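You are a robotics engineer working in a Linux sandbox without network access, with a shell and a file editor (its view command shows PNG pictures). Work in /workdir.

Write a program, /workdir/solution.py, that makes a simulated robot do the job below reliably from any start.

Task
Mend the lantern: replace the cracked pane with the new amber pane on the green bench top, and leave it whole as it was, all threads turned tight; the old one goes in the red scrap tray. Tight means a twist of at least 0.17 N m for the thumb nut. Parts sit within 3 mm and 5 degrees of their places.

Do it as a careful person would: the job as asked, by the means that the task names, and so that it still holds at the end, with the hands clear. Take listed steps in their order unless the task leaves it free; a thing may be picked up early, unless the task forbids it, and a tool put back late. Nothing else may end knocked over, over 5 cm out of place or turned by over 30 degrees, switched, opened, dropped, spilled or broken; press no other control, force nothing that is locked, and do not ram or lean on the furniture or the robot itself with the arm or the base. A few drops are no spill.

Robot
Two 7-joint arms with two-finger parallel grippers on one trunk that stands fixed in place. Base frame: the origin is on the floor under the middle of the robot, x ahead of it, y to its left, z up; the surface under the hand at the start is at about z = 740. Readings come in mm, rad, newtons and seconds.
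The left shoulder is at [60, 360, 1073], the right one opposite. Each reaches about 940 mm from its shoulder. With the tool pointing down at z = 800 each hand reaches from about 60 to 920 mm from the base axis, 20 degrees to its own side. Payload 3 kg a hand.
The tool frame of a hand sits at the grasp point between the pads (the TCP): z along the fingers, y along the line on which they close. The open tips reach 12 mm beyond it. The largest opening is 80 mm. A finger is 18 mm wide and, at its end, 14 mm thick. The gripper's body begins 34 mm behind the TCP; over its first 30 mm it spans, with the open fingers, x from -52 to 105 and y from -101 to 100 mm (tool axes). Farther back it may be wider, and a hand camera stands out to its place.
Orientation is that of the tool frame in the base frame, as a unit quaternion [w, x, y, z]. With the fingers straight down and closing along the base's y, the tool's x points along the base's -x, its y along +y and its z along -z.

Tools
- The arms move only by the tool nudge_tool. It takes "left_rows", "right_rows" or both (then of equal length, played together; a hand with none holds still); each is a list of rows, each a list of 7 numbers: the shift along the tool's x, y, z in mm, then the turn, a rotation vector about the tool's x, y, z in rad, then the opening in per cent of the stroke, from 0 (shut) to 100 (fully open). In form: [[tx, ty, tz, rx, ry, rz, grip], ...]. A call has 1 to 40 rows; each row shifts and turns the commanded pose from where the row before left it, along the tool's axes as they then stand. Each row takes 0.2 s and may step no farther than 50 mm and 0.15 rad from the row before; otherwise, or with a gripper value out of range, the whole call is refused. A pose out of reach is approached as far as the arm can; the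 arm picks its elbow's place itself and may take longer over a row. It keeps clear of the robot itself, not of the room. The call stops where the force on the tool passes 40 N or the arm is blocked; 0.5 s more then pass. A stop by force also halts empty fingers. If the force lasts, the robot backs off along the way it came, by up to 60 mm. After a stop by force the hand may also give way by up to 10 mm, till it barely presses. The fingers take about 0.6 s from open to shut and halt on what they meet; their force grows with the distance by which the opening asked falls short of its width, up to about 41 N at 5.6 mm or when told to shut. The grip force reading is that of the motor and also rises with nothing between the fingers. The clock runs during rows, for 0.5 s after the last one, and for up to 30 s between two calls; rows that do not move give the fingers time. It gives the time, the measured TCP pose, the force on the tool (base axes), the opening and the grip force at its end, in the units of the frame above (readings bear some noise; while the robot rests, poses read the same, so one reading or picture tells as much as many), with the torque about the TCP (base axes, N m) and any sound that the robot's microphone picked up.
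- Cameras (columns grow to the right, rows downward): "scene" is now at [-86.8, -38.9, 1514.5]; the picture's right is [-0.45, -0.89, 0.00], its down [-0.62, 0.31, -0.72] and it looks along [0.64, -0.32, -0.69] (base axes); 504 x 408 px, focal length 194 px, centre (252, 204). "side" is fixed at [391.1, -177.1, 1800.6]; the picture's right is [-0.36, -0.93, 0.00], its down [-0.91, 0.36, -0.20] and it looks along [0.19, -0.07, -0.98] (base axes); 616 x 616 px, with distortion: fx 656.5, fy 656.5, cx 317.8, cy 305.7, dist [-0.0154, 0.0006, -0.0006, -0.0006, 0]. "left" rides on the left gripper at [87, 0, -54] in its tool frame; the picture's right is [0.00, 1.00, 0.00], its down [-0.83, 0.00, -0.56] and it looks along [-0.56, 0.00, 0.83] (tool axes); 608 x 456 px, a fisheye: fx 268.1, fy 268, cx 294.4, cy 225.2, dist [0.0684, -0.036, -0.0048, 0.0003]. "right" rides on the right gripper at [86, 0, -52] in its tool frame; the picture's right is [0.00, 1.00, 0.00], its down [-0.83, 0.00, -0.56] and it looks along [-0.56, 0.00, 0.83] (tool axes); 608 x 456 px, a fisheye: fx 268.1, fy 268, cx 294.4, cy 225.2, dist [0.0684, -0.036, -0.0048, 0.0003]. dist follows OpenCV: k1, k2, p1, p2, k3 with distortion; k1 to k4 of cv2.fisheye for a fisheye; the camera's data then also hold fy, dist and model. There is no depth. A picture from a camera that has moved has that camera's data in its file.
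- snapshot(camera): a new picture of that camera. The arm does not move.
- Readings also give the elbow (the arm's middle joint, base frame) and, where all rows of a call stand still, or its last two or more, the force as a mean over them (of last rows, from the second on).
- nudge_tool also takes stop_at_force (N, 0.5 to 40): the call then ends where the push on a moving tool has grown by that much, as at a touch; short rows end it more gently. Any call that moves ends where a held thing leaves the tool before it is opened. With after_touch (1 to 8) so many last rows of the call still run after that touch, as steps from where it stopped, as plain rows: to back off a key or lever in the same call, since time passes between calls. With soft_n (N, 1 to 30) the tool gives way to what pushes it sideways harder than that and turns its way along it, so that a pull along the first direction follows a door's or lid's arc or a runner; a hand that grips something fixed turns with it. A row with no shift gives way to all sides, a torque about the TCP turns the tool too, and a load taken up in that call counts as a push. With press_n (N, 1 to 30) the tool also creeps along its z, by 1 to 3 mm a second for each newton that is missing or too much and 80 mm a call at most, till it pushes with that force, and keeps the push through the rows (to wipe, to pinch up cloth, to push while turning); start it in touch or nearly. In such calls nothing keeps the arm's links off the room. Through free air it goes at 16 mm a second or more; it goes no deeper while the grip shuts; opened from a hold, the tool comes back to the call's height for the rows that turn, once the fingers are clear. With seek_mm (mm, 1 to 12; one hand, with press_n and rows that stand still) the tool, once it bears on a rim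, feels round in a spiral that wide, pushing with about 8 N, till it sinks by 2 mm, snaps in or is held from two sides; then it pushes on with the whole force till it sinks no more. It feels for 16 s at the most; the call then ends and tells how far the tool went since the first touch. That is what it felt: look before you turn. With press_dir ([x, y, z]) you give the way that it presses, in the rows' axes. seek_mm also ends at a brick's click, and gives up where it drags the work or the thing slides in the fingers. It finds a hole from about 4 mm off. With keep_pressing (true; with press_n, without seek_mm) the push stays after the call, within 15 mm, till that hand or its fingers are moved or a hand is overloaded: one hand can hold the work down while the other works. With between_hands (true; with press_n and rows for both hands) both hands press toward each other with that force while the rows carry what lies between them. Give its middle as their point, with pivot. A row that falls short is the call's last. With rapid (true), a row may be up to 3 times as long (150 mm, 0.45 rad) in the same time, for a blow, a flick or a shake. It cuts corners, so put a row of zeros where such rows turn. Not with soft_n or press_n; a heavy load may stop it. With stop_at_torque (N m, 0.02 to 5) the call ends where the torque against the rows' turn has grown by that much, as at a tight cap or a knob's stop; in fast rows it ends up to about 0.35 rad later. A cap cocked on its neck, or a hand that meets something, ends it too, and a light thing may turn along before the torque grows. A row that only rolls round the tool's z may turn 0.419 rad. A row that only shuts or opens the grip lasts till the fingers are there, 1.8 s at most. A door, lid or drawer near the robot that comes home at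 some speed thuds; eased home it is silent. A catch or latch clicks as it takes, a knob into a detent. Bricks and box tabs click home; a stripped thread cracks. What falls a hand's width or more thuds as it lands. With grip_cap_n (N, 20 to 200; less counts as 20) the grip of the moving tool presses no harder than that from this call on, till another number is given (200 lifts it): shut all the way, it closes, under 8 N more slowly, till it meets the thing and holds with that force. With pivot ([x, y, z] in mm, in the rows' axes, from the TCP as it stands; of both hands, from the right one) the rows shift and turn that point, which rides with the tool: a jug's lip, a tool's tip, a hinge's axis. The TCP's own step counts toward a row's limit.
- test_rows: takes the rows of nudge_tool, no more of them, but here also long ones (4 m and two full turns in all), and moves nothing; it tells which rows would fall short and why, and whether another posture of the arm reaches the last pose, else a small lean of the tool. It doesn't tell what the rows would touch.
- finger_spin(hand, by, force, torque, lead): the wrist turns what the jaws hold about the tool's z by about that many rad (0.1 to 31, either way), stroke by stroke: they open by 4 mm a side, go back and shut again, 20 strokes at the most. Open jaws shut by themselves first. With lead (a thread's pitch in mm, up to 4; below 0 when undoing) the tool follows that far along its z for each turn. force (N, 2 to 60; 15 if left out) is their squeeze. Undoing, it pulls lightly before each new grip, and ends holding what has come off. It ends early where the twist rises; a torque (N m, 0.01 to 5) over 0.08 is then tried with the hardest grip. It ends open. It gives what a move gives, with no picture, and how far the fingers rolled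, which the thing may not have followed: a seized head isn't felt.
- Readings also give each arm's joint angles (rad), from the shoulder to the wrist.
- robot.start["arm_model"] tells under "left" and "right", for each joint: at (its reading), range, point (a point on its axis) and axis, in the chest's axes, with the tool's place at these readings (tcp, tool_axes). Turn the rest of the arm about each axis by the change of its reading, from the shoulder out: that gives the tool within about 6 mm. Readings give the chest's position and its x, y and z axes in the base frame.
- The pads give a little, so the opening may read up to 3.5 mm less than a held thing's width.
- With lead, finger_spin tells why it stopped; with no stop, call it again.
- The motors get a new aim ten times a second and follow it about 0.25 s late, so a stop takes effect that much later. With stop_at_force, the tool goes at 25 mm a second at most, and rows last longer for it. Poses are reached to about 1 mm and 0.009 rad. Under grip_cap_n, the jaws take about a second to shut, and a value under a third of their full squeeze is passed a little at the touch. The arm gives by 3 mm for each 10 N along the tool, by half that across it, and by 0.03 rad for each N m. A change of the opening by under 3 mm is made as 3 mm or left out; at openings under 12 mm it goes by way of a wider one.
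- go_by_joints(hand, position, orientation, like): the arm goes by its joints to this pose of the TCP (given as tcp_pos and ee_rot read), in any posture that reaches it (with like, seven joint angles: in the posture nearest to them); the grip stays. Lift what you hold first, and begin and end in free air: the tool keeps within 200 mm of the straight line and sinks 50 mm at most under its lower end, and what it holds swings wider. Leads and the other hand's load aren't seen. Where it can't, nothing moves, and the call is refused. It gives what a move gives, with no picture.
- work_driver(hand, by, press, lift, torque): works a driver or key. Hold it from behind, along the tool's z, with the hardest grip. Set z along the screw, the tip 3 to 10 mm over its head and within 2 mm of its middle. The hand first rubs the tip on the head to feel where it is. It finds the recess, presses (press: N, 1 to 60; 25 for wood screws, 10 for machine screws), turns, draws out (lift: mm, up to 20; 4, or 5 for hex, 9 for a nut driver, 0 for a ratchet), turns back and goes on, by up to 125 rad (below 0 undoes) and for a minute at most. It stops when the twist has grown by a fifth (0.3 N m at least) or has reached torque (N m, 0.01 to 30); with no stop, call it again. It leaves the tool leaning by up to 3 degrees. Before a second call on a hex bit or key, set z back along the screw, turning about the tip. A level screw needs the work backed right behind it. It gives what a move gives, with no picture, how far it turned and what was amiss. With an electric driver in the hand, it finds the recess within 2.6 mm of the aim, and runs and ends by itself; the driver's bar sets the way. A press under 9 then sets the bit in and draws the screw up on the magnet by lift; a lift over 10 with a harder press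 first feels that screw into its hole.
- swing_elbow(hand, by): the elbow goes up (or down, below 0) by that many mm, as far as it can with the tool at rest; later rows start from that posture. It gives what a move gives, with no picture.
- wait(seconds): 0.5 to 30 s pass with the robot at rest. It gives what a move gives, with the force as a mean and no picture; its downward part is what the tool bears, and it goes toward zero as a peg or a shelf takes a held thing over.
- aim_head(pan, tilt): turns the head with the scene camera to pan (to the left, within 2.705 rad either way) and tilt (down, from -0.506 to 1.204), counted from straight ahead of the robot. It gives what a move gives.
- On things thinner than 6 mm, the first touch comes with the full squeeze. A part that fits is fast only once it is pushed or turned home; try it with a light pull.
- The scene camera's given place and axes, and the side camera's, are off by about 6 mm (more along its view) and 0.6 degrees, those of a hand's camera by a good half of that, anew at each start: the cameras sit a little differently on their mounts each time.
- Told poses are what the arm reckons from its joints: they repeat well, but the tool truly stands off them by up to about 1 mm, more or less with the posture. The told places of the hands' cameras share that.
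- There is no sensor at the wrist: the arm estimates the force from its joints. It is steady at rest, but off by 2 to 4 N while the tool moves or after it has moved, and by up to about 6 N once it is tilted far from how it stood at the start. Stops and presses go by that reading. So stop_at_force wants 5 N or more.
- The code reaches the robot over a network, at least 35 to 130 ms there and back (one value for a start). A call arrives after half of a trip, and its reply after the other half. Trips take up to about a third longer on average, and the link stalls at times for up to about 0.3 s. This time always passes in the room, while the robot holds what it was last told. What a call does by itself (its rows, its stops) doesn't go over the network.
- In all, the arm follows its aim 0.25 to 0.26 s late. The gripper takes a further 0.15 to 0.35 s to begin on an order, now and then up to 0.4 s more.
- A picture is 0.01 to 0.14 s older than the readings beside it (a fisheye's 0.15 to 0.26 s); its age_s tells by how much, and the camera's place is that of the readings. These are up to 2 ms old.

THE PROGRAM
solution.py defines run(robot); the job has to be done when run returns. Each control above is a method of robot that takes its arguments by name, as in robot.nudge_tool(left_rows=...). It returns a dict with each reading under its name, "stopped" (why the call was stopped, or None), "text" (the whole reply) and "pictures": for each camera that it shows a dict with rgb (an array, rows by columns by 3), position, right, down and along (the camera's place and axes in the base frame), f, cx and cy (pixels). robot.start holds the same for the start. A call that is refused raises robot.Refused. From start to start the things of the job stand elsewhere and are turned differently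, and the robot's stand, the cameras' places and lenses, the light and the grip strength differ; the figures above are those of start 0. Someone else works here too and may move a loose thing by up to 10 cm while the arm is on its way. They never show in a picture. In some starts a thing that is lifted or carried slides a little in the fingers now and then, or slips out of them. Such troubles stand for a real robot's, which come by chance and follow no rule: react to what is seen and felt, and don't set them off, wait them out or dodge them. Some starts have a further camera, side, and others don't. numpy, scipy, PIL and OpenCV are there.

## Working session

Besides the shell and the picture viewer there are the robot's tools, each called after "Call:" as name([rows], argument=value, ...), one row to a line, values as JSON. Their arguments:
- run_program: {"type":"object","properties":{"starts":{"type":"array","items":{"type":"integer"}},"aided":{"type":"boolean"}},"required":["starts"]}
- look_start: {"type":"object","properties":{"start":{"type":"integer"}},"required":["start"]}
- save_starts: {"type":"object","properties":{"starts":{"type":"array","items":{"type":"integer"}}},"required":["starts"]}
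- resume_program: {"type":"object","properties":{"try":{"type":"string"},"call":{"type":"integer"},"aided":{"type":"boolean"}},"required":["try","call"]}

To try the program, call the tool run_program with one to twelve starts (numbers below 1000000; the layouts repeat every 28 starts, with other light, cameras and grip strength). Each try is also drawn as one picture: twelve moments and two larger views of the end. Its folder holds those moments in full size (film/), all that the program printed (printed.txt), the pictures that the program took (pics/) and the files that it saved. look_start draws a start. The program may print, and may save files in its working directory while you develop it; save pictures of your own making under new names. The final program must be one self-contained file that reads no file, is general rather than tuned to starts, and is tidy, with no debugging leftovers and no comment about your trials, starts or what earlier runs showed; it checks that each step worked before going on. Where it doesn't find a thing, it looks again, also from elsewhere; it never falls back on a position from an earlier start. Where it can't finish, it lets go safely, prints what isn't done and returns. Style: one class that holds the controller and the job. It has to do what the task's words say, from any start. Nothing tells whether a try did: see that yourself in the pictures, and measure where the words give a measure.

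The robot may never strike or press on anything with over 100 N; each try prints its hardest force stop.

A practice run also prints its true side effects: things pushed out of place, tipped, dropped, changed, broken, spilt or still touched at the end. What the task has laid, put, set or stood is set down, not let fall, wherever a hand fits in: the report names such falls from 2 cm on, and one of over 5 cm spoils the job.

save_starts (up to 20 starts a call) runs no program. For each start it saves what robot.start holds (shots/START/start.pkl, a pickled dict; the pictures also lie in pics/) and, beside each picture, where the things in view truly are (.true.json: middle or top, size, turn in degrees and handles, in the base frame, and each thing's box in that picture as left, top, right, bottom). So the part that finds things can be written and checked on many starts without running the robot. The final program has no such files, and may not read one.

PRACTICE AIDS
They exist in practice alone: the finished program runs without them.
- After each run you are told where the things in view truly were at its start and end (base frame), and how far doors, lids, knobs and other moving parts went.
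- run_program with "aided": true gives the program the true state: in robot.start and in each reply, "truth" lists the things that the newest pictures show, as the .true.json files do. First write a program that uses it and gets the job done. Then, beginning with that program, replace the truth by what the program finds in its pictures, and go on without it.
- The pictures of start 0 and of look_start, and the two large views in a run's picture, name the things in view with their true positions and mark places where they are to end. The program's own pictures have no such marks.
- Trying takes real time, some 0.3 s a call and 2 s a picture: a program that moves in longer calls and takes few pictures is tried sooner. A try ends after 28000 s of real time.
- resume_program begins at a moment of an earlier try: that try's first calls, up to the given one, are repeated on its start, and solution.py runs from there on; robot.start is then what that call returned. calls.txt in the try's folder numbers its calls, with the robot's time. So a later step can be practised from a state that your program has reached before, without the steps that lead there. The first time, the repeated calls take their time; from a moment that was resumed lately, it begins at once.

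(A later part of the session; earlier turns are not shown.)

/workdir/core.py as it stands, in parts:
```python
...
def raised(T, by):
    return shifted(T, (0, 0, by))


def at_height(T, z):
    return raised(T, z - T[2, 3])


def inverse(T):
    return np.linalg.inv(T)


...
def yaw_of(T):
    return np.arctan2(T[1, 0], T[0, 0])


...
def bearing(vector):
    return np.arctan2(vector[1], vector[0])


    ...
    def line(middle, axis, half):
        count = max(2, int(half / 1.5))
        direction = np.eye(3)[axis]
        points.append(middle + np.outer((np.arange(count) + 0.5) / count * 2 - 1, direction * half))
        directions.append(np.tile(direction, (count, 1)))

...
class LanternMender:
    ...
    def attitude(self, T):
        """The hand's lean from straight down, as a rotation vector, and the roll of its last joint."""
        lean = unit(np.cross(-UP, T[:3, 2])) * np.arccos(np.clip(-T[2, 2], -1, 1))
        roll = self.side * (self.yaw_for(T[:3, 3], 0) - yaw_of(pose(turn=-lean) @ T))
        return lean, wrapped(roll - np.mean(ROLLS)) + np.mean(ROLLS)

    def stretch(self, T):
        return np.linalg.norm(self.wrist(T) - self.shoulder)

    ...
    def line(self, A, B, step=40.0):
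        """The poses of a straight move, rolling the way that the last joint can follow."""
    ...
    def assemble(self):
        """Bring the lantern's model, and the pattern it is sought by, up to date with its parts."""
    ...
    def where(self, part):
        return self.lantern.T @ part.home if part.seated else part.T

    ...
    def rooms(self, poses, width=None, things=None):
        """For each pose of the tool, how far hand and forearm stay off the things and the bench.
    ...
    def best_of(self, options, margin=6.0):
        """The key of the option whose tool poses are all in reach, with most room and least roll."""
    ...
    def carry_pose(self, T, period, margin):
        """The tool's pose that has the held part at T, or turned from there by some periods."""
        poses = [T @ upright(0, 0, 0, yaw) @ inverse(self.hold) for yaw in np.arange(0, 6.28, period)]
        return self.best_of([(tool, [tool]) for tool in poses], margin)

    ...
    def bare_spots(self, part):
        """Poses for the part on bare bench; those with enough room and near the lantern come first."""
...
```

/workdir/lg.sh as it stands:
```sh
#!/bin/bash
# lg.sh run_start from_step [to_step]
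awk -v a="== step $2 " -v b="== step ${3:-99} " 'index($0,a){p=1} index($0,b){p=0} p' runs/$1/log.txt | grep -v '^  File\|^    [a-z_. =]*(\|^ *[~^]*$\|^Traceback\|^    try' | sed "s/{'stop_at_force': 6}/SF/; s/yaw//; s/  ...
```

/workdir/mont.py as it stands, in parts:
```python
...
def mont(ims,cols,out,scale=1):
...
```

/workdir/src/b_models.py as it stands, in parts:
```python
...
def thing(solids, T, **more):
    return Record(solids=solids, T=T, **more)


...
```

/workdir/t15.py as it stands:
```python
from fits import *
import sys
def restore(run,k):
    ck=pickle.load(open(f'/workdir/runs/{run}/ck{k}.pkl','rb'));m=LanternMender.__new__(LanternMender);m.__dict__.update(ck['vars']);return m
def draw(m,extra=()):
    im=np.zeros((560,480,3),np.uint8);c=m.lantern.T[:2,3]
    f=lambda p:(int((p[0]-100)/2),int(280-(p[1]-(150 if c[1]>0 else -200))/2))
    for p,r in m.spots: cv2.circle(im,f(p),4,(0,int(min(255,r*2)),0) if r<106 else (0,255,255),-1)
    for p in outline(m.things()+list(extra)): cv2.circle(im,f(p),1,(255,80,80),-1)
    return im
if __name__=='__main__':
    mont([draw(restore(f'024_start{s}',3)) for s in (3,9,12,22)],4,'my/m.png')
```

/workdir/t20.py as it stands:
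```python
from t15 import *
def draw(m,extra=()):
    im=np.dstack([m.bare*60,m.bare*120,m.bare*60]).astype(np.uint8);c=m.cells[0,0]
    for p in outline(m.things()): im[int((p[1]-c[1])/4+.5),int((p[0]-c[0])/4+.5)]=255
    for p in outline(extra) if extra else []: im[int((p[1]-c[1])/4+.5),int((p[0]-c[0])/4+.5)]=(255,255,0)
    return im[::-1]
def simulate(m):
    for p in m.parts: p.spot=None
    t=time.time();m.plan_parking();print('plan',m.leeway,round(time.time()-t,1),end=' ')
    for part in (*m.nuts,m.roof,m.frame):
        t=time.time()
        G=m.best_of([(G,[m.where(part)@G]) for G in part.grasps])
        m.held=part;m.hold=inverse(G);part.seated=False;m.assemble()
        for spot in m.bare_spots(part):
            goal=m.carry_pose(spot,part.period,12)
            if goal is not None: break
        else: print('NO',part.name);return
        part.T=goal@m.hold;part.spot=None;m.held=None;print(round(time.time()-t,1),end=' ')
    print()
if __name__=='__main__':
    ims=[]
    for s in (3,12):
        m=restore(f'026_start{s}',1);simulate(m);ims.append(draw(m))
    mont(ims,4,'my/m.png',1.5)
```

```bash
cd /workdir && ./lg.sh 029_start3 7 | head -120 | sed "s/'press_n': 10/P10/; s/'stop_at_torque'/ST/" | cut -c1-170
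```

```text
== step 7 put on the frame call 161 t 358 real 378 cpu 20
 > take the frame 
  #162 [363] 24  p[353.4, 31.8, 788.2] F[1.5, -1.1, 0.9] Mz-0.16 w42.3 q7 -1.662
  #163 snap [cracked pane [499.0, -464.0, 746.0] 174.0 tilt90]
    fit frame 1v share 0.85 n280 (353.6,-20.1,740.0 -89.9 tilt0.1) moved[-0.2  -0.17  0.  ] err[-1.41  0.95 -0.04] 0.1
  #164 [364] 2  p[353.3, 31.6, 778.9] F[0.3, 2.8, 0.7] Mz-0.11 w42.3 q7 -1.644
  #165 [366] 6 SF p[353.2, 31.6, 753.5] F[0.3, 1.3, 1.5] Mz-0.01 w42.3 q7 -1.592
  #166 [368] 1  p[352.9, 31.4, 752.7] F[0.4, 0.7, 1.1] Mz-0.02 w23.4 q7 -1.59
 > lift
  #167 [369] 4  p[352.9, 31.5, 781.5] F[-1.0, -1.2, -1.0] Mz-0.2 w23.4 q7 -1.648
 > seat 
  #168 [377] 34  p[439.3, -242.9, 897.9] F[1.1, -0.8, -0.5] Mz0.03 w23.4 q7 0.045
  #169 snap [cracked pane [499.0, -464.0, 746.0] 174.0 tilt90]
 > check_hold 
    fit frame 1v share 0.10 n29 (440.2,-191.1,883.6 88.7 tilt0.3) moved[ 0.   -0.13 -0.32] err[ 0.18 -0.03  5.63] -0.3 tilt1
    fit frame 1v share 0.85 n245 (439.1,-190.6,877.5 88.9 tilt0.7) moved[-1.11  0.37 -6.4 ] err[-1.    0.47 -0.46] -0.1 tilt1
    hold [ 1.28 52.36 20.25] [-0.005, -0.011, 1.571]
    fit white lantern 1v share 0.74 n172 (441.3,-189.5,740.0 88.9) moved[0.21 0.16 0.  ] err[-0.72  0.45  0.  ] -0.1
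  #170 [378] 2  p[441.0, -242.1, 897.5] F[-0.3, 1.1, 0.6] Mz-0.05 w23.4 q7 0.052
  #171 [379] 2  p[442.0, -242.6, 897.5] F[0.0, 0.3, 0.7] Mz-0.07 w23.4 q7 0.052
 > lower  
  #172 [381] 6 SF p[441.2, -242.2, 886.8] F[-1.4, -0.4, 0.2] Mz-0.08 w23.4 q7 0.096
  #173 [383] 5 SF p[440.8, -242.0, 865.1] F[0.4, 1.6, 0.5] Mz-0.08 w23.4 q7 0.271
  #174 [384] 4 SF p[441.9, -242.2, 859.2] F[-1.6, -1.0, 0.3] Mz-0.12 w23.4 q7 0.384 row 4: force
 < lower True
 > let_go
  #175 [386] 1  p[441.9, -242.1, 859.1] F[-1.9, -1.2, 1.1] Mz-0.09 w42.3 q7 0.384
  #176 [388] 6  p[441.3, -241.9, 893.9] F[-1.7, 0.9, -0.1] Mz-0.19 w42.3 q7 0.049
  #177 snap [cracked pane [499.0, -464.0, 746.0] 174.0 tilt90]
    fit white lantern 1v share 0.81 n446 (441.0,-190.0,740.0 88.8) moved[-0.27 -0.42  0.  ] err[-0.99  0.04  0.  ] -0.2
== step 8 put on the roof call 177 t 388 real 402 cpu 21
 > take the roof 
  #178 [392] 14  p[514.7, -4.2, 815.8] F[-0.2, -0.2, 0.3] Mz-0.06 w50.4 q7 1.216
  #179 snap [cracked pane [499.0, -464.0, 746.0] 174.0 tilt90]
    fit roof 1v share 0.96 n187 (515.8,-3.3,739.4 86.1 tilt0.1) moved[0.36 0.77 0.  ] err[-1.22  0.71 -0.57] 0.1
  #180 [393] 2  p[515.3, -3.2, 807.0] F[2.4, 0.5, 0.1] Mz-0.1 w50.4 q7 1.225
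  #181 [394] 6 SF p[515.8, -3.0, 780.9] F[0.2, -0.3, 1.7] Mz-0.06 w50.4 q7 1.246
  #182 [396] 1  p[515.7, -2.9, 781.0] F[0.0, -0.5, 1.9] Mz-0.03 w26.9 q7 1.248
 > lift
  #183 [398] 4  p[516.1, -3.3, 808.7] F[-0.8, -1.1, -1.1] Mz-0.26 w26.9 q7 1.227
 > seat 
  #184 [402] 17  p[441.0, -189.0, 925.9] F[-0.8, 0.6, 0.4] Mz-0.06 w26.9 q7 0.178
  #185 snap [cracked pane [499.0, -464.0, 746.0] 174.0 tilt90]
 > check_hold 
    fit roof 1v share 0.83 n142 (440.5,-188.7,885.1 88.7 tilt0.5) moved[-0.17  0.55  0.64] err[-1.29  0.24  0.07] -0.3 tilt1
    fit roof 1v share 0.83 n142 (440.5,-188.7,885.1 88.7 tilt0.5) moved[-0.17  0.55  0.66] err[-1.29  0.24  0.09] -0.3 tilt1
    hold [ 0.16  0.54 40.83] [-0.007, 0.007, 1.571]
    fit white lantern 1v share 0.77 n173 (441.2,-189.6,740.0 88.8) moved[0.22 0.33 0.  ] err[-0.77  0.36  0.  ] -0.2
  #186 [403] 2  p[441.1, -189.1, 919.1] F[-0.9, -0.3, -2.2] Mz0.0 w26.9 q7 0.199
  #187 [404] 2  p[442.0, -189.7, 918.8] F[-1.5, -0.9, -1.7] Mz-0.04 w26.9 q7 0.201
 > lower  
  #188 [406] 6 SF p[441.2, -190.6, 908.1] F[-1.0, 0.8, 0.0] Mz-0.13 w26.9 q7 0.229
  #189 [407] 2 SF p[441.2, -190.7, 900.3] F[0.1, 0.1, 0.8] Mz-0.19 w26.9 q7 0.262
  #190 [409] 4 SF p[441.3, -190.4, 894.6] F[-0.6, -1.8, 3.2] Mz-0.02 w26.9 q7 0.293 row 4: force
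 < lower True
 > let_go
  #191 [410] 1  p[441.3, -190.4, 894.6] F[-0.2, -1.6, 2.5] Mz-0.06 w50.0 q7 0.293
  #192 [412] 6  p[441.2, -190.5, 929.8] F[0.3, 0.7, -0.7] Mz-0.3 w50.0 q7 0.175
  #193 snap [cracked pane [499.0, -464.0, 746.0] 174.0 tilt90]
    fit white lantern 1v share 0.79 n354 (441.1,-190.8,740.0 88.8) moved[-0.11 -1.13  0.  ] err[-0.88 -0.77  0.  ] -0.2
== step 9 screw on the first nut call 193 t 412 real 424 cpu 22
 > take a thumb nut 
  #194 [416] 12  p[304.9, -164.8, 790.4] F[-1.5, -0.9, 1.3] Mz-0.12 w36.0 q7 -0.086
  #195 snap [cracked pane [499.0, -464.0, 746.0] 174.0 tilt90]
    fit nut 1v share 0.00 n0 (305.1,-164.3,739.7 -175.4 tilt0.1) moved[0. 0. 0.] err[  0.13 -57.32  -0.31] -17.4
 > find a thumb nut
  #196 [421] 13  p[188.1, -65.6, 1000.5] F[0.2, -1.0, 1.1] Mz-0.18 w36.0 q7 -0.183
  #197 snap [cracked pane [499.0, -464.0, 746.0] 174.0 tilt90]
    search brass [(0.9, '(302.6,-106.8,739.7 177.4)'), (0.74, '(432.6,-324.3,739.7 yaw-176.8 tilt0.0)'), (0.36, '(392.6,-136.8,739.7 yaw177.4 tilt0.0)')]
    fit nut 1v share 0.99 n87 (303.8,-107.6,739.7 167.6) moved[ 1.18 -0.78  0.  ] err[-1.21 -0.59 -0.31] -34.4
    fit nut 1v share 0.95 n78 (434.0,-325.2,739.7 -162.2) moved[ 1.38 -0.84  0.  ] err[-1.01 -0.16 -0.31] -28.2
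  #198 [424] 11  p[303.6, -107.6, 790.2] F[-0.9, 1.1, -0.5] Mz-0.1 w36.0 q7 -0.426
  #199 snap [cracked pane [499.0, -464.0, 746.0] 174.0 tilt90]
    fit nut 1v share 0.83 n74 (303.6,-107.0,739.7 161.8) moved[-0.2   0.58  0.  ] err[-1.41 -0.02 -0.31] -40.2
  #200 [426] 5  p[303.1, -106.9, 790.1] F[0.2, 0.7, 0.1] Mz-0.12 w36.0 q7 -0.321
  #201 snap [cracked pane [499.0, -464.0, 746.0] 174.0 tilt90]
    fit nut 1v share 0.88 n79 (303.0,-107.1,739.7 159.9) moved[-0.63 -0.1   0.  ] err[-2.03 -0.12 -0.31] -42.1
  #202 [427] 2  p[302.7, -107.3, 780.3] F[0.0, 0.9, 0.0] Mz-0.1 w36.0 q7 -0.314
  #203 [429] 6 SF p[302.7, -107.6, 754.9] F[0.6, 0.6, 1.4] Mz0.04 w36.0 q7 -0.384
  #204 [430] 1  p[302.7, -107.5, 754.8] F[0.0, 0.6, 1.9] Mz0.03 w23.8 q7 -0.384
 > lift
  #205 [432] 4  p[302.7, -107.0, 782.8] F[-1.5, 0.1, -1.2] Mz-0.26 w23.8 q7 -0.309
 > seat 
  #206 [435] 11  p[390.0, -137.9, 899.3] F[0.0, 0.3, -0.8] Mz-0.24 w23.8 q7 0.005
  #207 snap [cracked pane [499.0, -464.0, 746.0] 174.0 tilt90]
 > check_hold 
    fit nut 1v share 0.74 n56 (390.5,-137.7,884.4 146.2 tilt0.3) moved[0.19 0.13 0.34] err[-1.48  0.22  0.43] -42.8
    fit nut 1v share 0.72 n55 (386.7,-137.3,886.3 146.2 tilt1.4) moved[-3.63  0.57  2.2 ] err[-5.07  0.64  2.28] -42.8
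    hold [-0.52  0.15 14.87] [0.0, -0.0, 0.5]
    fit white lantern 1v share 0.80 n346 (441.2,-190.6,740.0 88.6) moved[0.13 0.15 0.  ] err[-0.75 -0.62  0.  ] -0.4
  #208 [436] 2  p[390.2, -137.4, 892.8] F[-0.3, 1.4, -1.1] Mz-0.11 w23.8 q7 0.002
 > lower  
  #209 [438] 6 SF p[390.0, -137.2, 887.1] F[-1.4, 1.2, 0.2] Mz-0.3 w23.8 q7 0.003 row 5: force
  #210 [439] 3 SF p[390.2, -137.0, 882.2] F[0.0, 0.4, -1.2] Mz-0.1 w23.8 q7 0.0
  #211 [440] 2 SF p[389.9, -137.0, 880.9] F[0.0, 1.0, 0.3] Mz-0.06 w23.4 q7 -0.002 row 2: force
  #212 [441] 2 SF p[389.9, -137.0, 880.9] F[0.0, 0.4, 1.6] Mz-0.02 w23.4 q7 -0.002 row 2: force
 < lower True
 > screw_down
 > stroke_range 
 < stroke_range [np.float64(2.185761535189441), np.float64(6.835761535189425)]
  #213 [444] 12  p[390.4, -137.3, 881.3] F[-0.1, -0.4, 0.0] Mz-0.34 w35.7 q7 -3.283
  #214 [446] 2  p[390.4, -137.1, 881.3] F[0.2, 0.1, 1.1] Mz-0.27 w23.4 q7 -3.238
  #215 [449] 12 {P10, ST: 0.25} p[391.2, -135.8, 880.8] F[-1.0, 0.1, 3.3] Mz-0.21 w23.4 q7 -1.054 row 7: the torque grew by the amount asked
  #216 [452] 6 {P10, ST: 0.25} p[391.9, -137.0, 880.1] F[-2.2, -5.4, 12.6] Mz-0.11 w23.4 q7 0.752
  #217 [456] 14  p[389.9, -135.9, 877.9] F[-0.2, -0.2, 0.6] Mz-0.09 w36.4 q7 -3.201
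  #218 [457] 2  p[390.2, -136.7, 880.6] F[-0.1, 1.1, 0.2] Mz-0.13 w24.1 q7 -3.189
  #219 [461] 12 {P10, ST: 0.25} p[391.7, -137.4, 879.7] F[-2.1, -5.9, 11.8] Mz-0.21 w24.1 q7 1.164
  #220 [466] 14  p[388.7, -136.6, 876.9] F[-0.1, 0.6, -0.2] Mz-0.1 w36.4 q7 -3.175
  #221 [468] 2  p[390.7, -137.5, 880.2] F[0.0, 0.3, 0.7] Mz-0.26 w24.1 q7 -3.156
  #222 [471] 12 {P10, ST: 0.25} p[391.0, -136.9, 879.3] F[0.3, 0.3, 0.5] Mz-0.04 w23.4 q7 -1.018 row 7: the torque grew by the amount asked
  #223 [473] 6 {P10, ST: 0.25} p[391.2, -136.8, 878.8] F[-2.3, -1.9, 8.9] Mz-0.21 w23.4 q7 1.274
  #224 [477] 14  p[390.2, -136.8, 876.5] F[-1.4, 0.1, 0.0] Mz-0.1 w35.3 q7 -3.161
  #225 [478] 2  p[390.8, -136.9, 879.8] F[-0.3, 1.3, 1.3] Mz-0.16 w23.8 q7 -3.131
  #226 [482] 12 {P10, ST: 0.25} p[391.4, -136.8, 879.1] F[2.5, 1.5, 8.5] Mz-0.13 w23.8 q7 1.306
  #227 [486] 14  p[389.9, -137.4, 875.4] F[-1.1, 1.0, 1.4] Mz-0.24 w36.0 q7 -3.145
  #228 [488] 2  p[390.4, -136.5, 878.4] F[-3.0, -0.7, 1.6] Mz-0.34 w24.1 q7 -3.128
  #229 [492] 12 {P10, ST: 0.25} p[391.2, -135.8, 878.0] F[-2.4, 1.2, 1.6] Mz-0.34 w24.1 q7 -0.23 row 9: the torque grew by the amount asked
  #230 [493] 4 {P10, ST: 0.25} p[391.4, -136.2, 877.9] F[0.7, 0.8, -0.1] Mz-0.18 w24.1 q7 0.506 row 3: the torque grew by the amount asked
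  #231 [494] 3 {P10, ST: 0.25} p[391.5, -136.6, 877.5] F[-3.3, -3.7, 10.0] Mz-0.16 w24.1 q7 1.323
  #232 [499] 14  p[390.4, -136.7, 875.2] F[0.4, 0.5, 0.7] Mz-0.22 w36.4 q7 -3.138
```

```bash
cd /workdir && ./lg.sh 029_start3 7 | tail -n +121 | sed "s/'press_n': 10/P10/; s/'stop_at_torque'/ST/; s/the torque grew by the amount asked/torque/" | grep -v snap | cut -c1-130 | head -90
```

```text
  #233 [500] 2  p[390.3, -136.2, 877.8] F[-0.6, 0.1, 1.1] Mz-0.23 w23.8 q7 -3.11
  #234 [504] 12 {P10, ST: 0.25} p[391.1, -136.3, 876.9] F[-2.5, 2.1, 11.3] Mz-0.2 w23.8 q7 1.333
  #235 [508] 14  p[389.9, -137.0, 873.4] F[0.3, 1.0, -0.8] Mz-0.3 w35.7 q7 -3.133
  #236 [509] 2  p[390.5, -137.3, 877.2] F[-0.4, 0.4, -0.9] Mz-0.41 w23.8 q7 -3.121
  #237 [510] 12 {P10, ST: 0.25} p[390.2, -136.9, 877.1] F[-2.7, 2.5, 1.6] Mz-0.06 w23.8 q7 -2.784 row 2: torque
  #238 [514] 11 {P10, ST: 0.25} p[392.8, -137.7, 876.2] F[4.4, -3.1, 10.3] Mz-0.18 w23.4 q7 1.325
  #239 [518] 14  p[388.4, -135.8, 872.4] F[0.6, -0.1, 0.2] Mz-0.24 w35.7 q7 -3.117
  #240 [519] 2  p[390.5, -137.3, 877.0] F[0.3, -0.1, 2.4] Mz-0.22 w24.5 q7 -3.11
  #241 [523] 12 {P10, ST: 0.25} p[392.2, -136.2, 876.3] F[-0.7, 0.7, 2.2] Mz-0.11 w24.5 q7 -0.365 row 8: torque
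 > twist
  #242 [524] 1 {P10} p[392.3, -136.3, 876.3] F[-0.5, -0.7, 6.7] Mz-0.17 w24.5 q7 -0.319
  #243 [524] 1 {P10} p[392.4, -136.3, 876.3] F[-3.1, -1.3, 10.2] Mz-0.12 w24.5 q7 -0.267
  #244 [525] 1 {P10} p[392.5, -136.3, 876.3] F[-1.5, -2.7, 11.1] Mz-0.19 w24.5 q7 -0.225
  #245 [526] 1 {P10} p[392.6, -136.4, 876.3] F[0.4, -2.5, 6.1] Mz-0.18 w24.5 q7 -0.171
 < twist -0.165
  #246 [528] 4 {P10, ST: 0.25} p[392.7, -136.7, 875.9] F[-1.3, -4.9, 12.5] Mz-0.19 w24.5 q7 1.314
  #247 [532] 14  p[389.8, -135.5, 872.9] F[-2.2, 1.6, 2.3] Mz-0.04 w36.4 q7 -3.117
  #248 [533] 2  p[390.6, -137.2, 875.4] F[-0.6, 0.8, 1.5] Mz-0.19 w23.4 q7 -3.1
  #249 [536] 12 {P10, ST: 0.25} p[391.5, -138.1, 874.3] F[-0.6, 1.9, 0.9] Mz-0.32 w23.4 q7 -0.248 row 9: torque
 > twist
  #250 [537] 1 {P10} p[391.8, -138.1, 874.3] F[-2.3, -0.9, 8.9] Mz0.06 w23.4 q7 -0.208
  #251 [538] 1 {P10} p[392.3, -137.8, 874.4] F[0.7, -2.5, 8.4] Mz0.14 w23.4 q7 -0.15
  #252 [539] 1 {P10} p[392.5, -137.8, 874.3] F[-2.3, -1.9, 11.5] Mz0.28 w23.4 q7 -0.108
  #253 [540] 1 {P10} p[392.8, -137.6, 874.3] F[-1.9, -2.5, 7.9] Mz0.29 w23.4 q7 -0.056
 < twist 0.1925
  #254 [541] 4 {P10, ST: 0.25} p[392.3, -137.4, 873.9] F[-1.8, 0.0, 10.1] Mz0.05 w24.1 q7 1.337
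  #255 [545] 14  p[390.3, -136.6, 872.4] F[-0.2, -0.6, 1.3] Mz-0.12 w36.0 q7 -3.108
  #256 [547] 2  p[390.3, -137.1, 876.1] F[1.3, -0.3, 0.9] Mz-0.32 w23.8 q7 -3.108
  #257 [548] 12 {P10, ST: 0.25} p[389.6, -137.1, 875.5] F[-0.7, -2.5, 0.3] Mz-0.05 w23.4 q7 -2.997 row 2: torque
 > twist
  #258 [548] 1 {P10} p[390.9, -136.4, 875.5] F[-1.0, -3.4, 6.1] Mz0.1 w23.4 q7 -2.95
  #259 [549] 1 {P10} p[391.0, -136.3, 875.3] F[-2.5, -0.6, 8.4] Mz0.12 w23.4 q7 -2.906
  #260 [550] 1 {P10} p[391.2, -136.2, 875.0] F[-3.4, -1.2, 9.9] Mz0.07 w23.8 q7 -2.852
  #261 [551] 1 {P10} p[391.4, -136.1, 875.0] F[-2.6, -0.6, 11.2] Mz0.14 w24.1 q7 -2.805
 < twist 0.10750000000000001
  #262 [554] 11 {P10, ST: 0.25} p[391.6, -136.2, 872.9] F[0.7, -1.3, 12.2] Mz0.08 w23.8 q7 1.349
  #263 [558] 14  p[389.3, -137.2, 872.3] F[-1.8, 0.7, -0.1] Mz-0.14 w35.7 q7 -3.112
  #264 [560] 2  p[390.2, -137.8, 875.0] F[-0.9, 0.1, -0.6] Mz-0.16 w0.0 q7 -3.112
    raise Slipped(f"{self.held.name} slipped out of the fingers")
core.Slipped: a thumb nut slipped out of the fingers
 > recover
  #265 [562] 10  p[390.6, -137.4, 915.0] F[-1.0, 0.3, -0.1] Mz-0.24 w36.0 q7 -3.135
 > find a thumb nut
  #266 [569] 27  p[364.9, -154.4, 1000.1] F[1.3, -0.3, 0.1] Mz-0.23 w36.0 q7 -0.274
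    search brass [(0.33, '(332.3,-153.2,740.0 -4.2)'), (0.33, '(307.3,-18.2,740.0 yaw1.5 tilt0.0)'), (0.33, '(297.3,21.8,740.0 yaw
    fit nut 1v share 0.00 n0 (332.3,-153.2,740.0 -4.2) moved[0. 0. 0.] err[ -30.74  -60.25 -120.  ] 31.8
    fit nut 1v share 0.00 n0 (307.3,-18.2,740.0 1.5) moved[0. 0. 0.] err[ -55.74   74.75 -120.  ] 37.5
    fit nut 1v share 0.00 n0 (297.3,21.8,740.0 1.5) moved[0. 0. 0.] err[ -65.74  114.75 -120.  ] 37.5
  #268 [571] 8  p[449.1, -280.0, 1000.0] F[0.1, 0.0, 1.5] Mz-0.16 w36.0 q7 -0.531
    search brass [(0.35, '(389.8,-240.7,740.0 1.5)'), (0.33, '(309.8,-175.7,740.0 yaw1.5 tilt0.0)'), (0.33, '(292.3,-138.2,740.0 y
    fit nut 1v share 0.00 n0 (389.8,-240.7,740.0 1.5) moved[0. 0. 0.] err[-45.24  84.25   0.  ] -44.5
    fit nut 1v share 0.00 n0 (309.8,-175.7,740.0 1.5) moved[0. 0. 0.] err[ -53.24  -82.75 -120.  ] 37.5
    fit nut 1v share 0.00 n0 (292.3,-138.2,740.0 1.5) moved[0. 0. 0.] err[ -70.74  -45.25 -120.  ] 37.5
  #270 [575] 15  p[534.2, -90.0, 1000.1] F[-2.0, 1.5, -0.7] Mz-0.16 w36.0 q7 -1.538
    search brass [(0.33, '(559.8,-88.2,740.0 1.5)'), (0.33, '(544.8,-208.2,740.0 yaw-4.2 tilt0.0)'), (0.33, '(547.3,-168.2,740.0 y
    fit nut 1v share 0.00 n0 (559.8,-88.2,740.0 1.5) moved[0. 0. 0.] err[ 196.76    4.75 -120.  ] 37.5
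    fit nut 1v share 0.00 n0 (544.8,-208.2,740.0 -4.2) moved[0. 0. 0.] err[109.76 116.75   0.  ] 39.8
    fit nut 1v share 0.00 n0 (547.3,-168.2,740.0 -4.2) moved[0. 0. 0.] err[112.26 156.75   0.  ] 39.8
  #272 [581] 25  p[368.6, -116.3, 999.9] F[-0.9, 2.0, -0.2] Mz-0.15 w36.0 q7 1.168
    search brass [(0.33, '(307.3,-75.7,740.0 -4.2)'), (0.33, '(304.8,-50.7,740.0 yaw-4.2 tilt0.0)'), (0.33, '(307.3,-163.2,740.0 y
    fit nut 1v share 0.00 n0 (307.3,-75.7,740.0 -4.2) moved[0. 0. 0.] err[ -55.74   17.25 -120.  ] 31.8
    fit nut 1v share 0.00 n0 (304.8,-50.7,740.0 -4.2) moved[0. 0. 0.] err[ -58.24   42.25 -120.  ] 31.8
    fit nut 1v share 0.00 n0 (307.3,-163.2,740.0 1.5) moved[0. 0. 0.] err[ -55.74  -70.25 -120.  ] 37.5
  #274 [589] 35  p[417.7, -128.6, 1000.1] F[-1.6, 2.6, 0.4] Mz-0.18 w36.0 q7 -2.93
    search brass [(0.35, '(497.3,-140.7,740.0 1.5)'), (0.33, '(544.8,-270.7,740.0 yaw-4.2 tilt0.0)'), (0.33, '(552.3,-175.7,740.0 
    fit nut 1v share 0.00 n0 (497.3,-140.7,740.0 1.5) moved[0. 0. 0.] err[ 134.26  -47.75 -120.  ] 37.5
    fit nut 1v share 0.00 n0 (544.8,-270.7,740.0 -4.2) moved[0. 0. 0.] err[109.76  54.25   0.  ] 39.8
    fit nut 1v share 0.00 n0 (552.3,-175.7,740.0 -4.2) moved[0. 0. 0.] err[117.26 149.25   0.  ] 39.8
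  #276 [591] 8  p[530.8, -86.6, 1000.0] F[-0.1, -0.4, 1.3] Mz-0.25 w36.0 q7 -2.965
    search brass [(0.38, '(492.3,-140.7,740.0 1.5)'), (0.33, '(557.3,-205.7,740.0 yaw1.5 tilt0.0)'), (0.33, '(547.3,-105.7,740.0 y
    fit nut 1v share 0.00 n0 (492.3,-140.7,740.0 1.5) moved[0. 0. 0.] err[ 129.26  -47.75 -120.  ] 37.5
    fit nut 1v share 0.00 n0 (557.3,-205.7,740.0 1.5) moved[0. 0. 0.] err[122.26 119.25   0.  ] -44.5
    fit nut 1v share 0.00 n0 (547.3,-105.7,740.0 1.5) moved[0. 0. 0.] err[ 184.26  -12.75 -120.  ] 37.5
  #278 [597] 25  p[365.1, -154.0, 1100.9] F[1.0, -0.2, 0.1] Mz-0.26 w36.0 q7 -0.152
    search brass [(0.33, '(304.8,-220.7,740.0 -4.2)'), (0.33, '(327.3,-220.7,740.0 yaw-4.2 tilt0.0)'), (0.33, '(307.3,-80.7,740.0 
    fit nut 1v share 0.00 n0 (304.8,-220.7,740.0 -4.2) moved[0. 0. 0.] err[-130.24  104.25    0.  ] 39.8
    fit nut 1v share 0.00 n0 (327.3,-220.7,740.0 -4.2) moved[0. 0. 0.] err[-107.74  104.25    0.  ] 39.8
    fit nut 1v share 0.00 n0 (307.3,-80.7,740.0 -4.2) moved[0. 0. 0.] err[ -55.74   12.25 -120.  ] 31.8
  #280 [600] 8  p[448.1, -279.9, 1100.5] F[-0.9, -0.9, 1.4] Mz-0.12 w36.0 q7 -0.417
    search brass [(0.35, '(389.8,-240.7,740.0 1.5)'), (0.33, '(297.3,-213.2,740.0 yaw1.5 tilt0.0)'), (0.33, '(299.8,-75.7,740.0 ya
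    fit nut 1v share 0.00 n0 (389.8,-240.7,740.0 1.5) moved[0. 0. 0.] err[-45.24  84.25   0.  ] -44.5
    fit nut 1v share 0.00 n0 (297.3,-213.2,740.0 1.5) moved[0. 0. 0.] err[-137.74  111.75    0.  ] -44.5
    fit nut 1v share 0.00 n0 (299.8,-75.7,740.0 7.2) moved[0. 0. 0.] err[ -63.24   17.25 -120.  ] 43.2
  #282 [603] 13  p[181.5, -98.2, 1100.9] F[0.7, -1.0, 0.4] Mz-0.23 w36.0 q7 0.129
    search brass [(0.34, '(389.8,-243.2,740.0 1.5)'), (0.33, '(427.3,-308.2,740.0 yaw-4.2 tilt0.0)'), (0.33, '(307.3,-40.7,740.0 y
    fit nut 1v share 0.00 n0 (389.8,-243.2,740.0 1.5) moved[0. 0. 0.] err[-45.24  81.75   0.  ] -44.5
    fit nut 1v share 0.98 n92 (433.8,-324.5,740.0 -5.1) moved[  6.5  -16.28   0.  ] err[-1.24  0.47  0.  ] 38.9
    fit nut 1v share 0.00 n0 (307.3,-40.7,740.0 7.2) moved[0. 0. 0.] err[ -55.74   52.25 -120.  ] 43.2
== step 9 screw on the first nut call 283 t 603 real 668 cpu 27
 > take a thumb nut 
```

```bash
cd /workdir && cat > t22.py <<'E'
from t20 import *
for s in (12,9):
    m=restore(f'029_start{s}',6);part=m.new_pane
    for G in LEANING_GRASPS:
        T=part.T@G
        if m.stretch(T)<730 and G[2,2]<-0.7: 
            print(s,'lean %.2f'%np.arccos(-G[2,2]),G[:3,3],'str %.0f %.0f'%(m.stretch(T),m.stretch(raised(T,35))),'roll %.2f'%m.attitude(T)[1],'room %.1f'%next(m.rooms([T])))
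    print(min(m.stretch(part.T@G) for G in LEANING_GRASPS), bearing(part.T[:3,3]-m.shoulder),yaw_of(part.T),m.shoulder)
m=restore('029_start0',4);print(m.frame.spot,m.roof.T[:3,3])
E
python3 t22.py; W=150 ./lg.sh 029_start0 4 | tail -8
```

```text
12 lean 0.10 [-22.   0.  77.] str 729 727 roll -3.61 room 21.6
12 lean 0.10 [-33.   0.  77.] str 719 717 roll -3.61 room 22.7
12 lean 0.15 [-12.   0.  77.] str 729 727 roll -3.60 room 19.9
12 lean 0.15 [-22.   0.  77.] str 720 719 roll -3.61 room 20.5
12 lean 0.15 [-33.   0.  77.] str 711 709 roll -3.61 room 22.1
12 lean 0.20 [-12.   0.  77.] str 721 719 roll -3.60 room 18.4
12 lean 0.20 [-22.   0.  77.] str 712 710 roll -3.61 room 19.3
12 lean 0.20 [-33.   0.  77.] str 703 701 roll -3.61 room 21.5
12 lean 0.25 [-12.   0.  77.] str 714 711 roll -3.60 room 16.8
12 lean 0.25 [-22.   0.  77.] str 705 702 roll -3.61 room 18.2
12 lean 0.25 [-33.   0.  77.] str 695 693 roll -3.61 room 21.0
12 lean 0.30 [-12.   0.  77.] str 706 704 roll -3.60 room 15.1
12 lean 0.30 [-22.   0.  77.] str 698 695 roll -3.61 room 17.2
12 lean 0.30 [-33.   0.  77.] str 688 685 roll -3.61 room 20.5
12 lean 0.35 [-12.   0.  77.] str 700 697 roll -3.60 room 13.4
12 lean 0.35 [-22.   0.  77.] str 691 688 roll -3.61 room 16.2
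12 lean 0.35 [-33.   0.  77.] str 681 678 roll -3.61 room 20.0
12 lean 0.40 [-12.   0.  77.] str 693 690 roll -3.60 room 11.7
12 lean 0.40 [-22.   0.  77.] str 685 681 roll -3.61 room 15.2
12 lean 0.40 [-33.   0.  77.] str 675 672 roll -3.61 room 19.5
12 lean 0.45 [-12.   0.  77.] str 687 684 roll -3.60 room 10.1
12 lean 0.45 [-22.   0.  77.] str 679 675 roll -3.61 room 14.3
12 lean 0.45 [-33.   0.  77.] str 669 665 roll -3.61 room 19.1
12 lean 0.50 [-12.   0.  77.] str 682 678 roll -3.60 room 8.7
12 lean 0.50 [-22.   0.  77.] str 673 669 roll -3.61 room 13.5
12 lean 0.50 [-33.   0.  77.] str 664 659 roll -3.61 room 18.8
12 lean 0.55 [-12.   0.  77.] str 677 672 roll -3.60 room 7.4
12 lean 0.55 [-22.   0.  77.] str 669 664 roll -3.61 room 12.7
12 lean 0.55 [-33.   0.  77.] str 659 654 roll -3.61 room 18.4
12 lean 0.60 [-12.   0.  77.] str 673 668 roll -3.60 room 6.3
12 lean 0.60 [-22.   0.  77.] str 664 659 roll -3.61 room 11.9
12 lean 0.60 [-33.   0.  77.] str 655 649 roll -3.61 room 18.1
12 lean 0.65 [-12.   0.  77.] str 669 663 roll -3.60 room 5.2
12 lean 0.65 [-22.   0.  77.] str 660 655 roll -3.61 room 11.2
12 lean 0.65 [-33.   0.  77.] str 651 645 roll -3.61 room 17.9
12 lean 0.70 [-12.   0.  77.] str 665 659 roll -3.60 room 4.1
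12 lean 0.70 [-22.   0.  77.] str 657 651 roll -3.61 room 10.6
12 lean 0.70 [-33.   0.  77.] str 647 641 roll -3.61 room 17.7
12 lean 0.75 [-12.   0.  77.] str 662 656 roll -3.60 room 3.2
12 lean 0.75 [-22.   0.  77.] str 654 647 roll -3.61 room 10.0
12 lean 0.75 [-33.   0.  77.] str 645 638 roll -3.61 room 14.8
640.2174114384535 -0.33360618698059796 -0.788915733755526 [  60.   359.9 1073.2]
9 lean 0.35 [-33.   0.  77.] str 730 727 roll -3.46 room 20.0
9 lean 0.40 [-33.   0.  77.] str 723 720 roll -3.46 room 19.5
9 lean 0.45 [-22.   0.  77.] str 727 723 roll -3.46 room 14.3
9 lean 0.45 [-33.   0.  77.] str 717 713 roll -3.46 room 19.1
9 lean 0.50 [-22.   0.  77.] str 722 717 roll -3.46 room 13.5
9 lean 0.50 [-33.   0.  77.] str 711 707 roll -3.46 room 18.8
9 lean 0.55 [-12.   0.  77.] str 726 721 roll -3.46 room 7.4
9 lean 0.55 [-22.   0.  77.] str 716 712 roll -3.46 room 12.7
9 lean 0.55 [-33.   0.  77.] str 706 701 roll -3.46 room 18.4
9 lean 0.60 [-12.   0.  77.] str 721 716 roll -3.46 room 6.3
9 lean 0.60 [-22.   0.  77.] str 712 707 roll -3.46 room 11.9
9 lean 0.60 [-33.   0.  77.] str 702 696 roll -3.46 room 18.1
9 lean 0.65 [-12.   0.  77.] str 717 712 roll -3.46 room 5.2
9 lean 0.65 [-22.   0.  77.] str 708 702 roll -3.46 room 11.2
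9 lean 0.65 [-33.   0.  77.] str 698 692 roll -3.46 room 17.9
9 lean 0.70 [-12.   0.  77.] str 714 708 roll -3.46 room 4.1
9 lean 0.70 [-22.   0.  77.] str 704 698 roll -3.46 room 10.6
9 lean 0.70 [-33.   0.  77.] str 694 688 roll -3.46 room 17.7
9 lean 0.75 [-12.   0.  77.] str 711 704 roll -3.46 room 3.2
9 lean 0.75 [-22.   0.  77.] str 702 695 roll -3.46 room 10.0
9 lean 0.75 [-33.   0.  77.] str 691 685 roll -3.46 room 17.5
687.4357454779558 -0.4819091731020659 -0.7920684564292815 [  60.1  360.1 1073. ]
[[   1.       0.       0.     741.938]
 [   0.       1.       0.    -471.052]
 [   0.       0.       1.     740.   ]
 [   0.       0.       0.       1.   ]] [ 502.731 -167.131  740.026]
  #166 [342] 6 SF p[588.7, -266.1, 854.6] F[-1.0, 0.1, 1.0] Mz-0.01 w41.7 q7 -0.335
  #167 [343] 1  p[588.1, -266.0, 853.9] F[-1.0, 0.2, 0.7] Mz-0.03 w23.5 q7 -0.328
 > lift
  #168 [345] 6  p[588.1, -266.0, 897.5] F[-3.1, 0.0, 1.8] Mz-0.09 w23.5 q7 -0.396
 > park
    raise RuntimeError("there is no clear way for the arm")
RuntimeError: there is no clear way for the arm
== end call 168 t 345 real 359 cpu 18
```

```bash
cd /workdir && cat > t22.py <<'E'
from t20 import *
m=restore('029_start0',4);part=m.frame
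G=m.best_of([(G,[m.where(part)@G]) for G in part.grasps]);m.aim=raised(m.where(part)@G,44);m.opening=0
m.held=part;m.hold=inverse(G);part.seated=False;m.assemble()
for spot in m.bare_spots(part):
    goal=m.carry_pose(spot,part.period,12)
    if goal is not None: break
goal=raised(goal,25);print(spot[:3,3],goal[:3,3],m.attitude(m.aim)[1],m.attitude(goal)[1],list(m.rooms([m.aim,goal],0)))
for lv in (900,1000,1150):
    A,B=at_height(m.aim,lv),at_height(goal,lv)
    P=m.line(A,B,20)+m.line(B,goal,20);print(np.array(list(m.rooms(P,0))).round(0),max(map(m.stretch,P)))
mont([draw(m,[thing(FRAME,spot)]+[thing(HAND,goal)])],1,'my/m.png',2)
E
python3 t22.py
```

```text
[ 757.938 -471.052  740.   ] [ 809.938 -471.052  779.   ] -0.5585336479130056 1.423372181402475 [np.float64(12.000000000000114), np.float64(13.514746296097446)]
[ 14.  14.  14.  14.  14.  22.  30.  22.  17.  -1.  -8. -22. -10.  12.   8.  -8.   3.   3.   3.   5.   6.   6.  10.  14.] 675.6593185935344
[82. 76. 80. 83. 80. 70. 56. 46. 43. 19.  4.  4.  4. 24. 31. 19. 17.  4.  4.  3.  3.  3.  3.  3.  4.  6.  6. 10. 14.] 683.3673351882421
[143. 140. 141. 144. 142. 135. 127. 122. 121. 124. 127. 128. 125. 120. 114. 112. 115.  97.  81.  65.  53.  46.  45.  30.  11.   4.   4.   3.   3.   3.   3.   4.   5.   6.   9.  14.] 727.839896407362
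```

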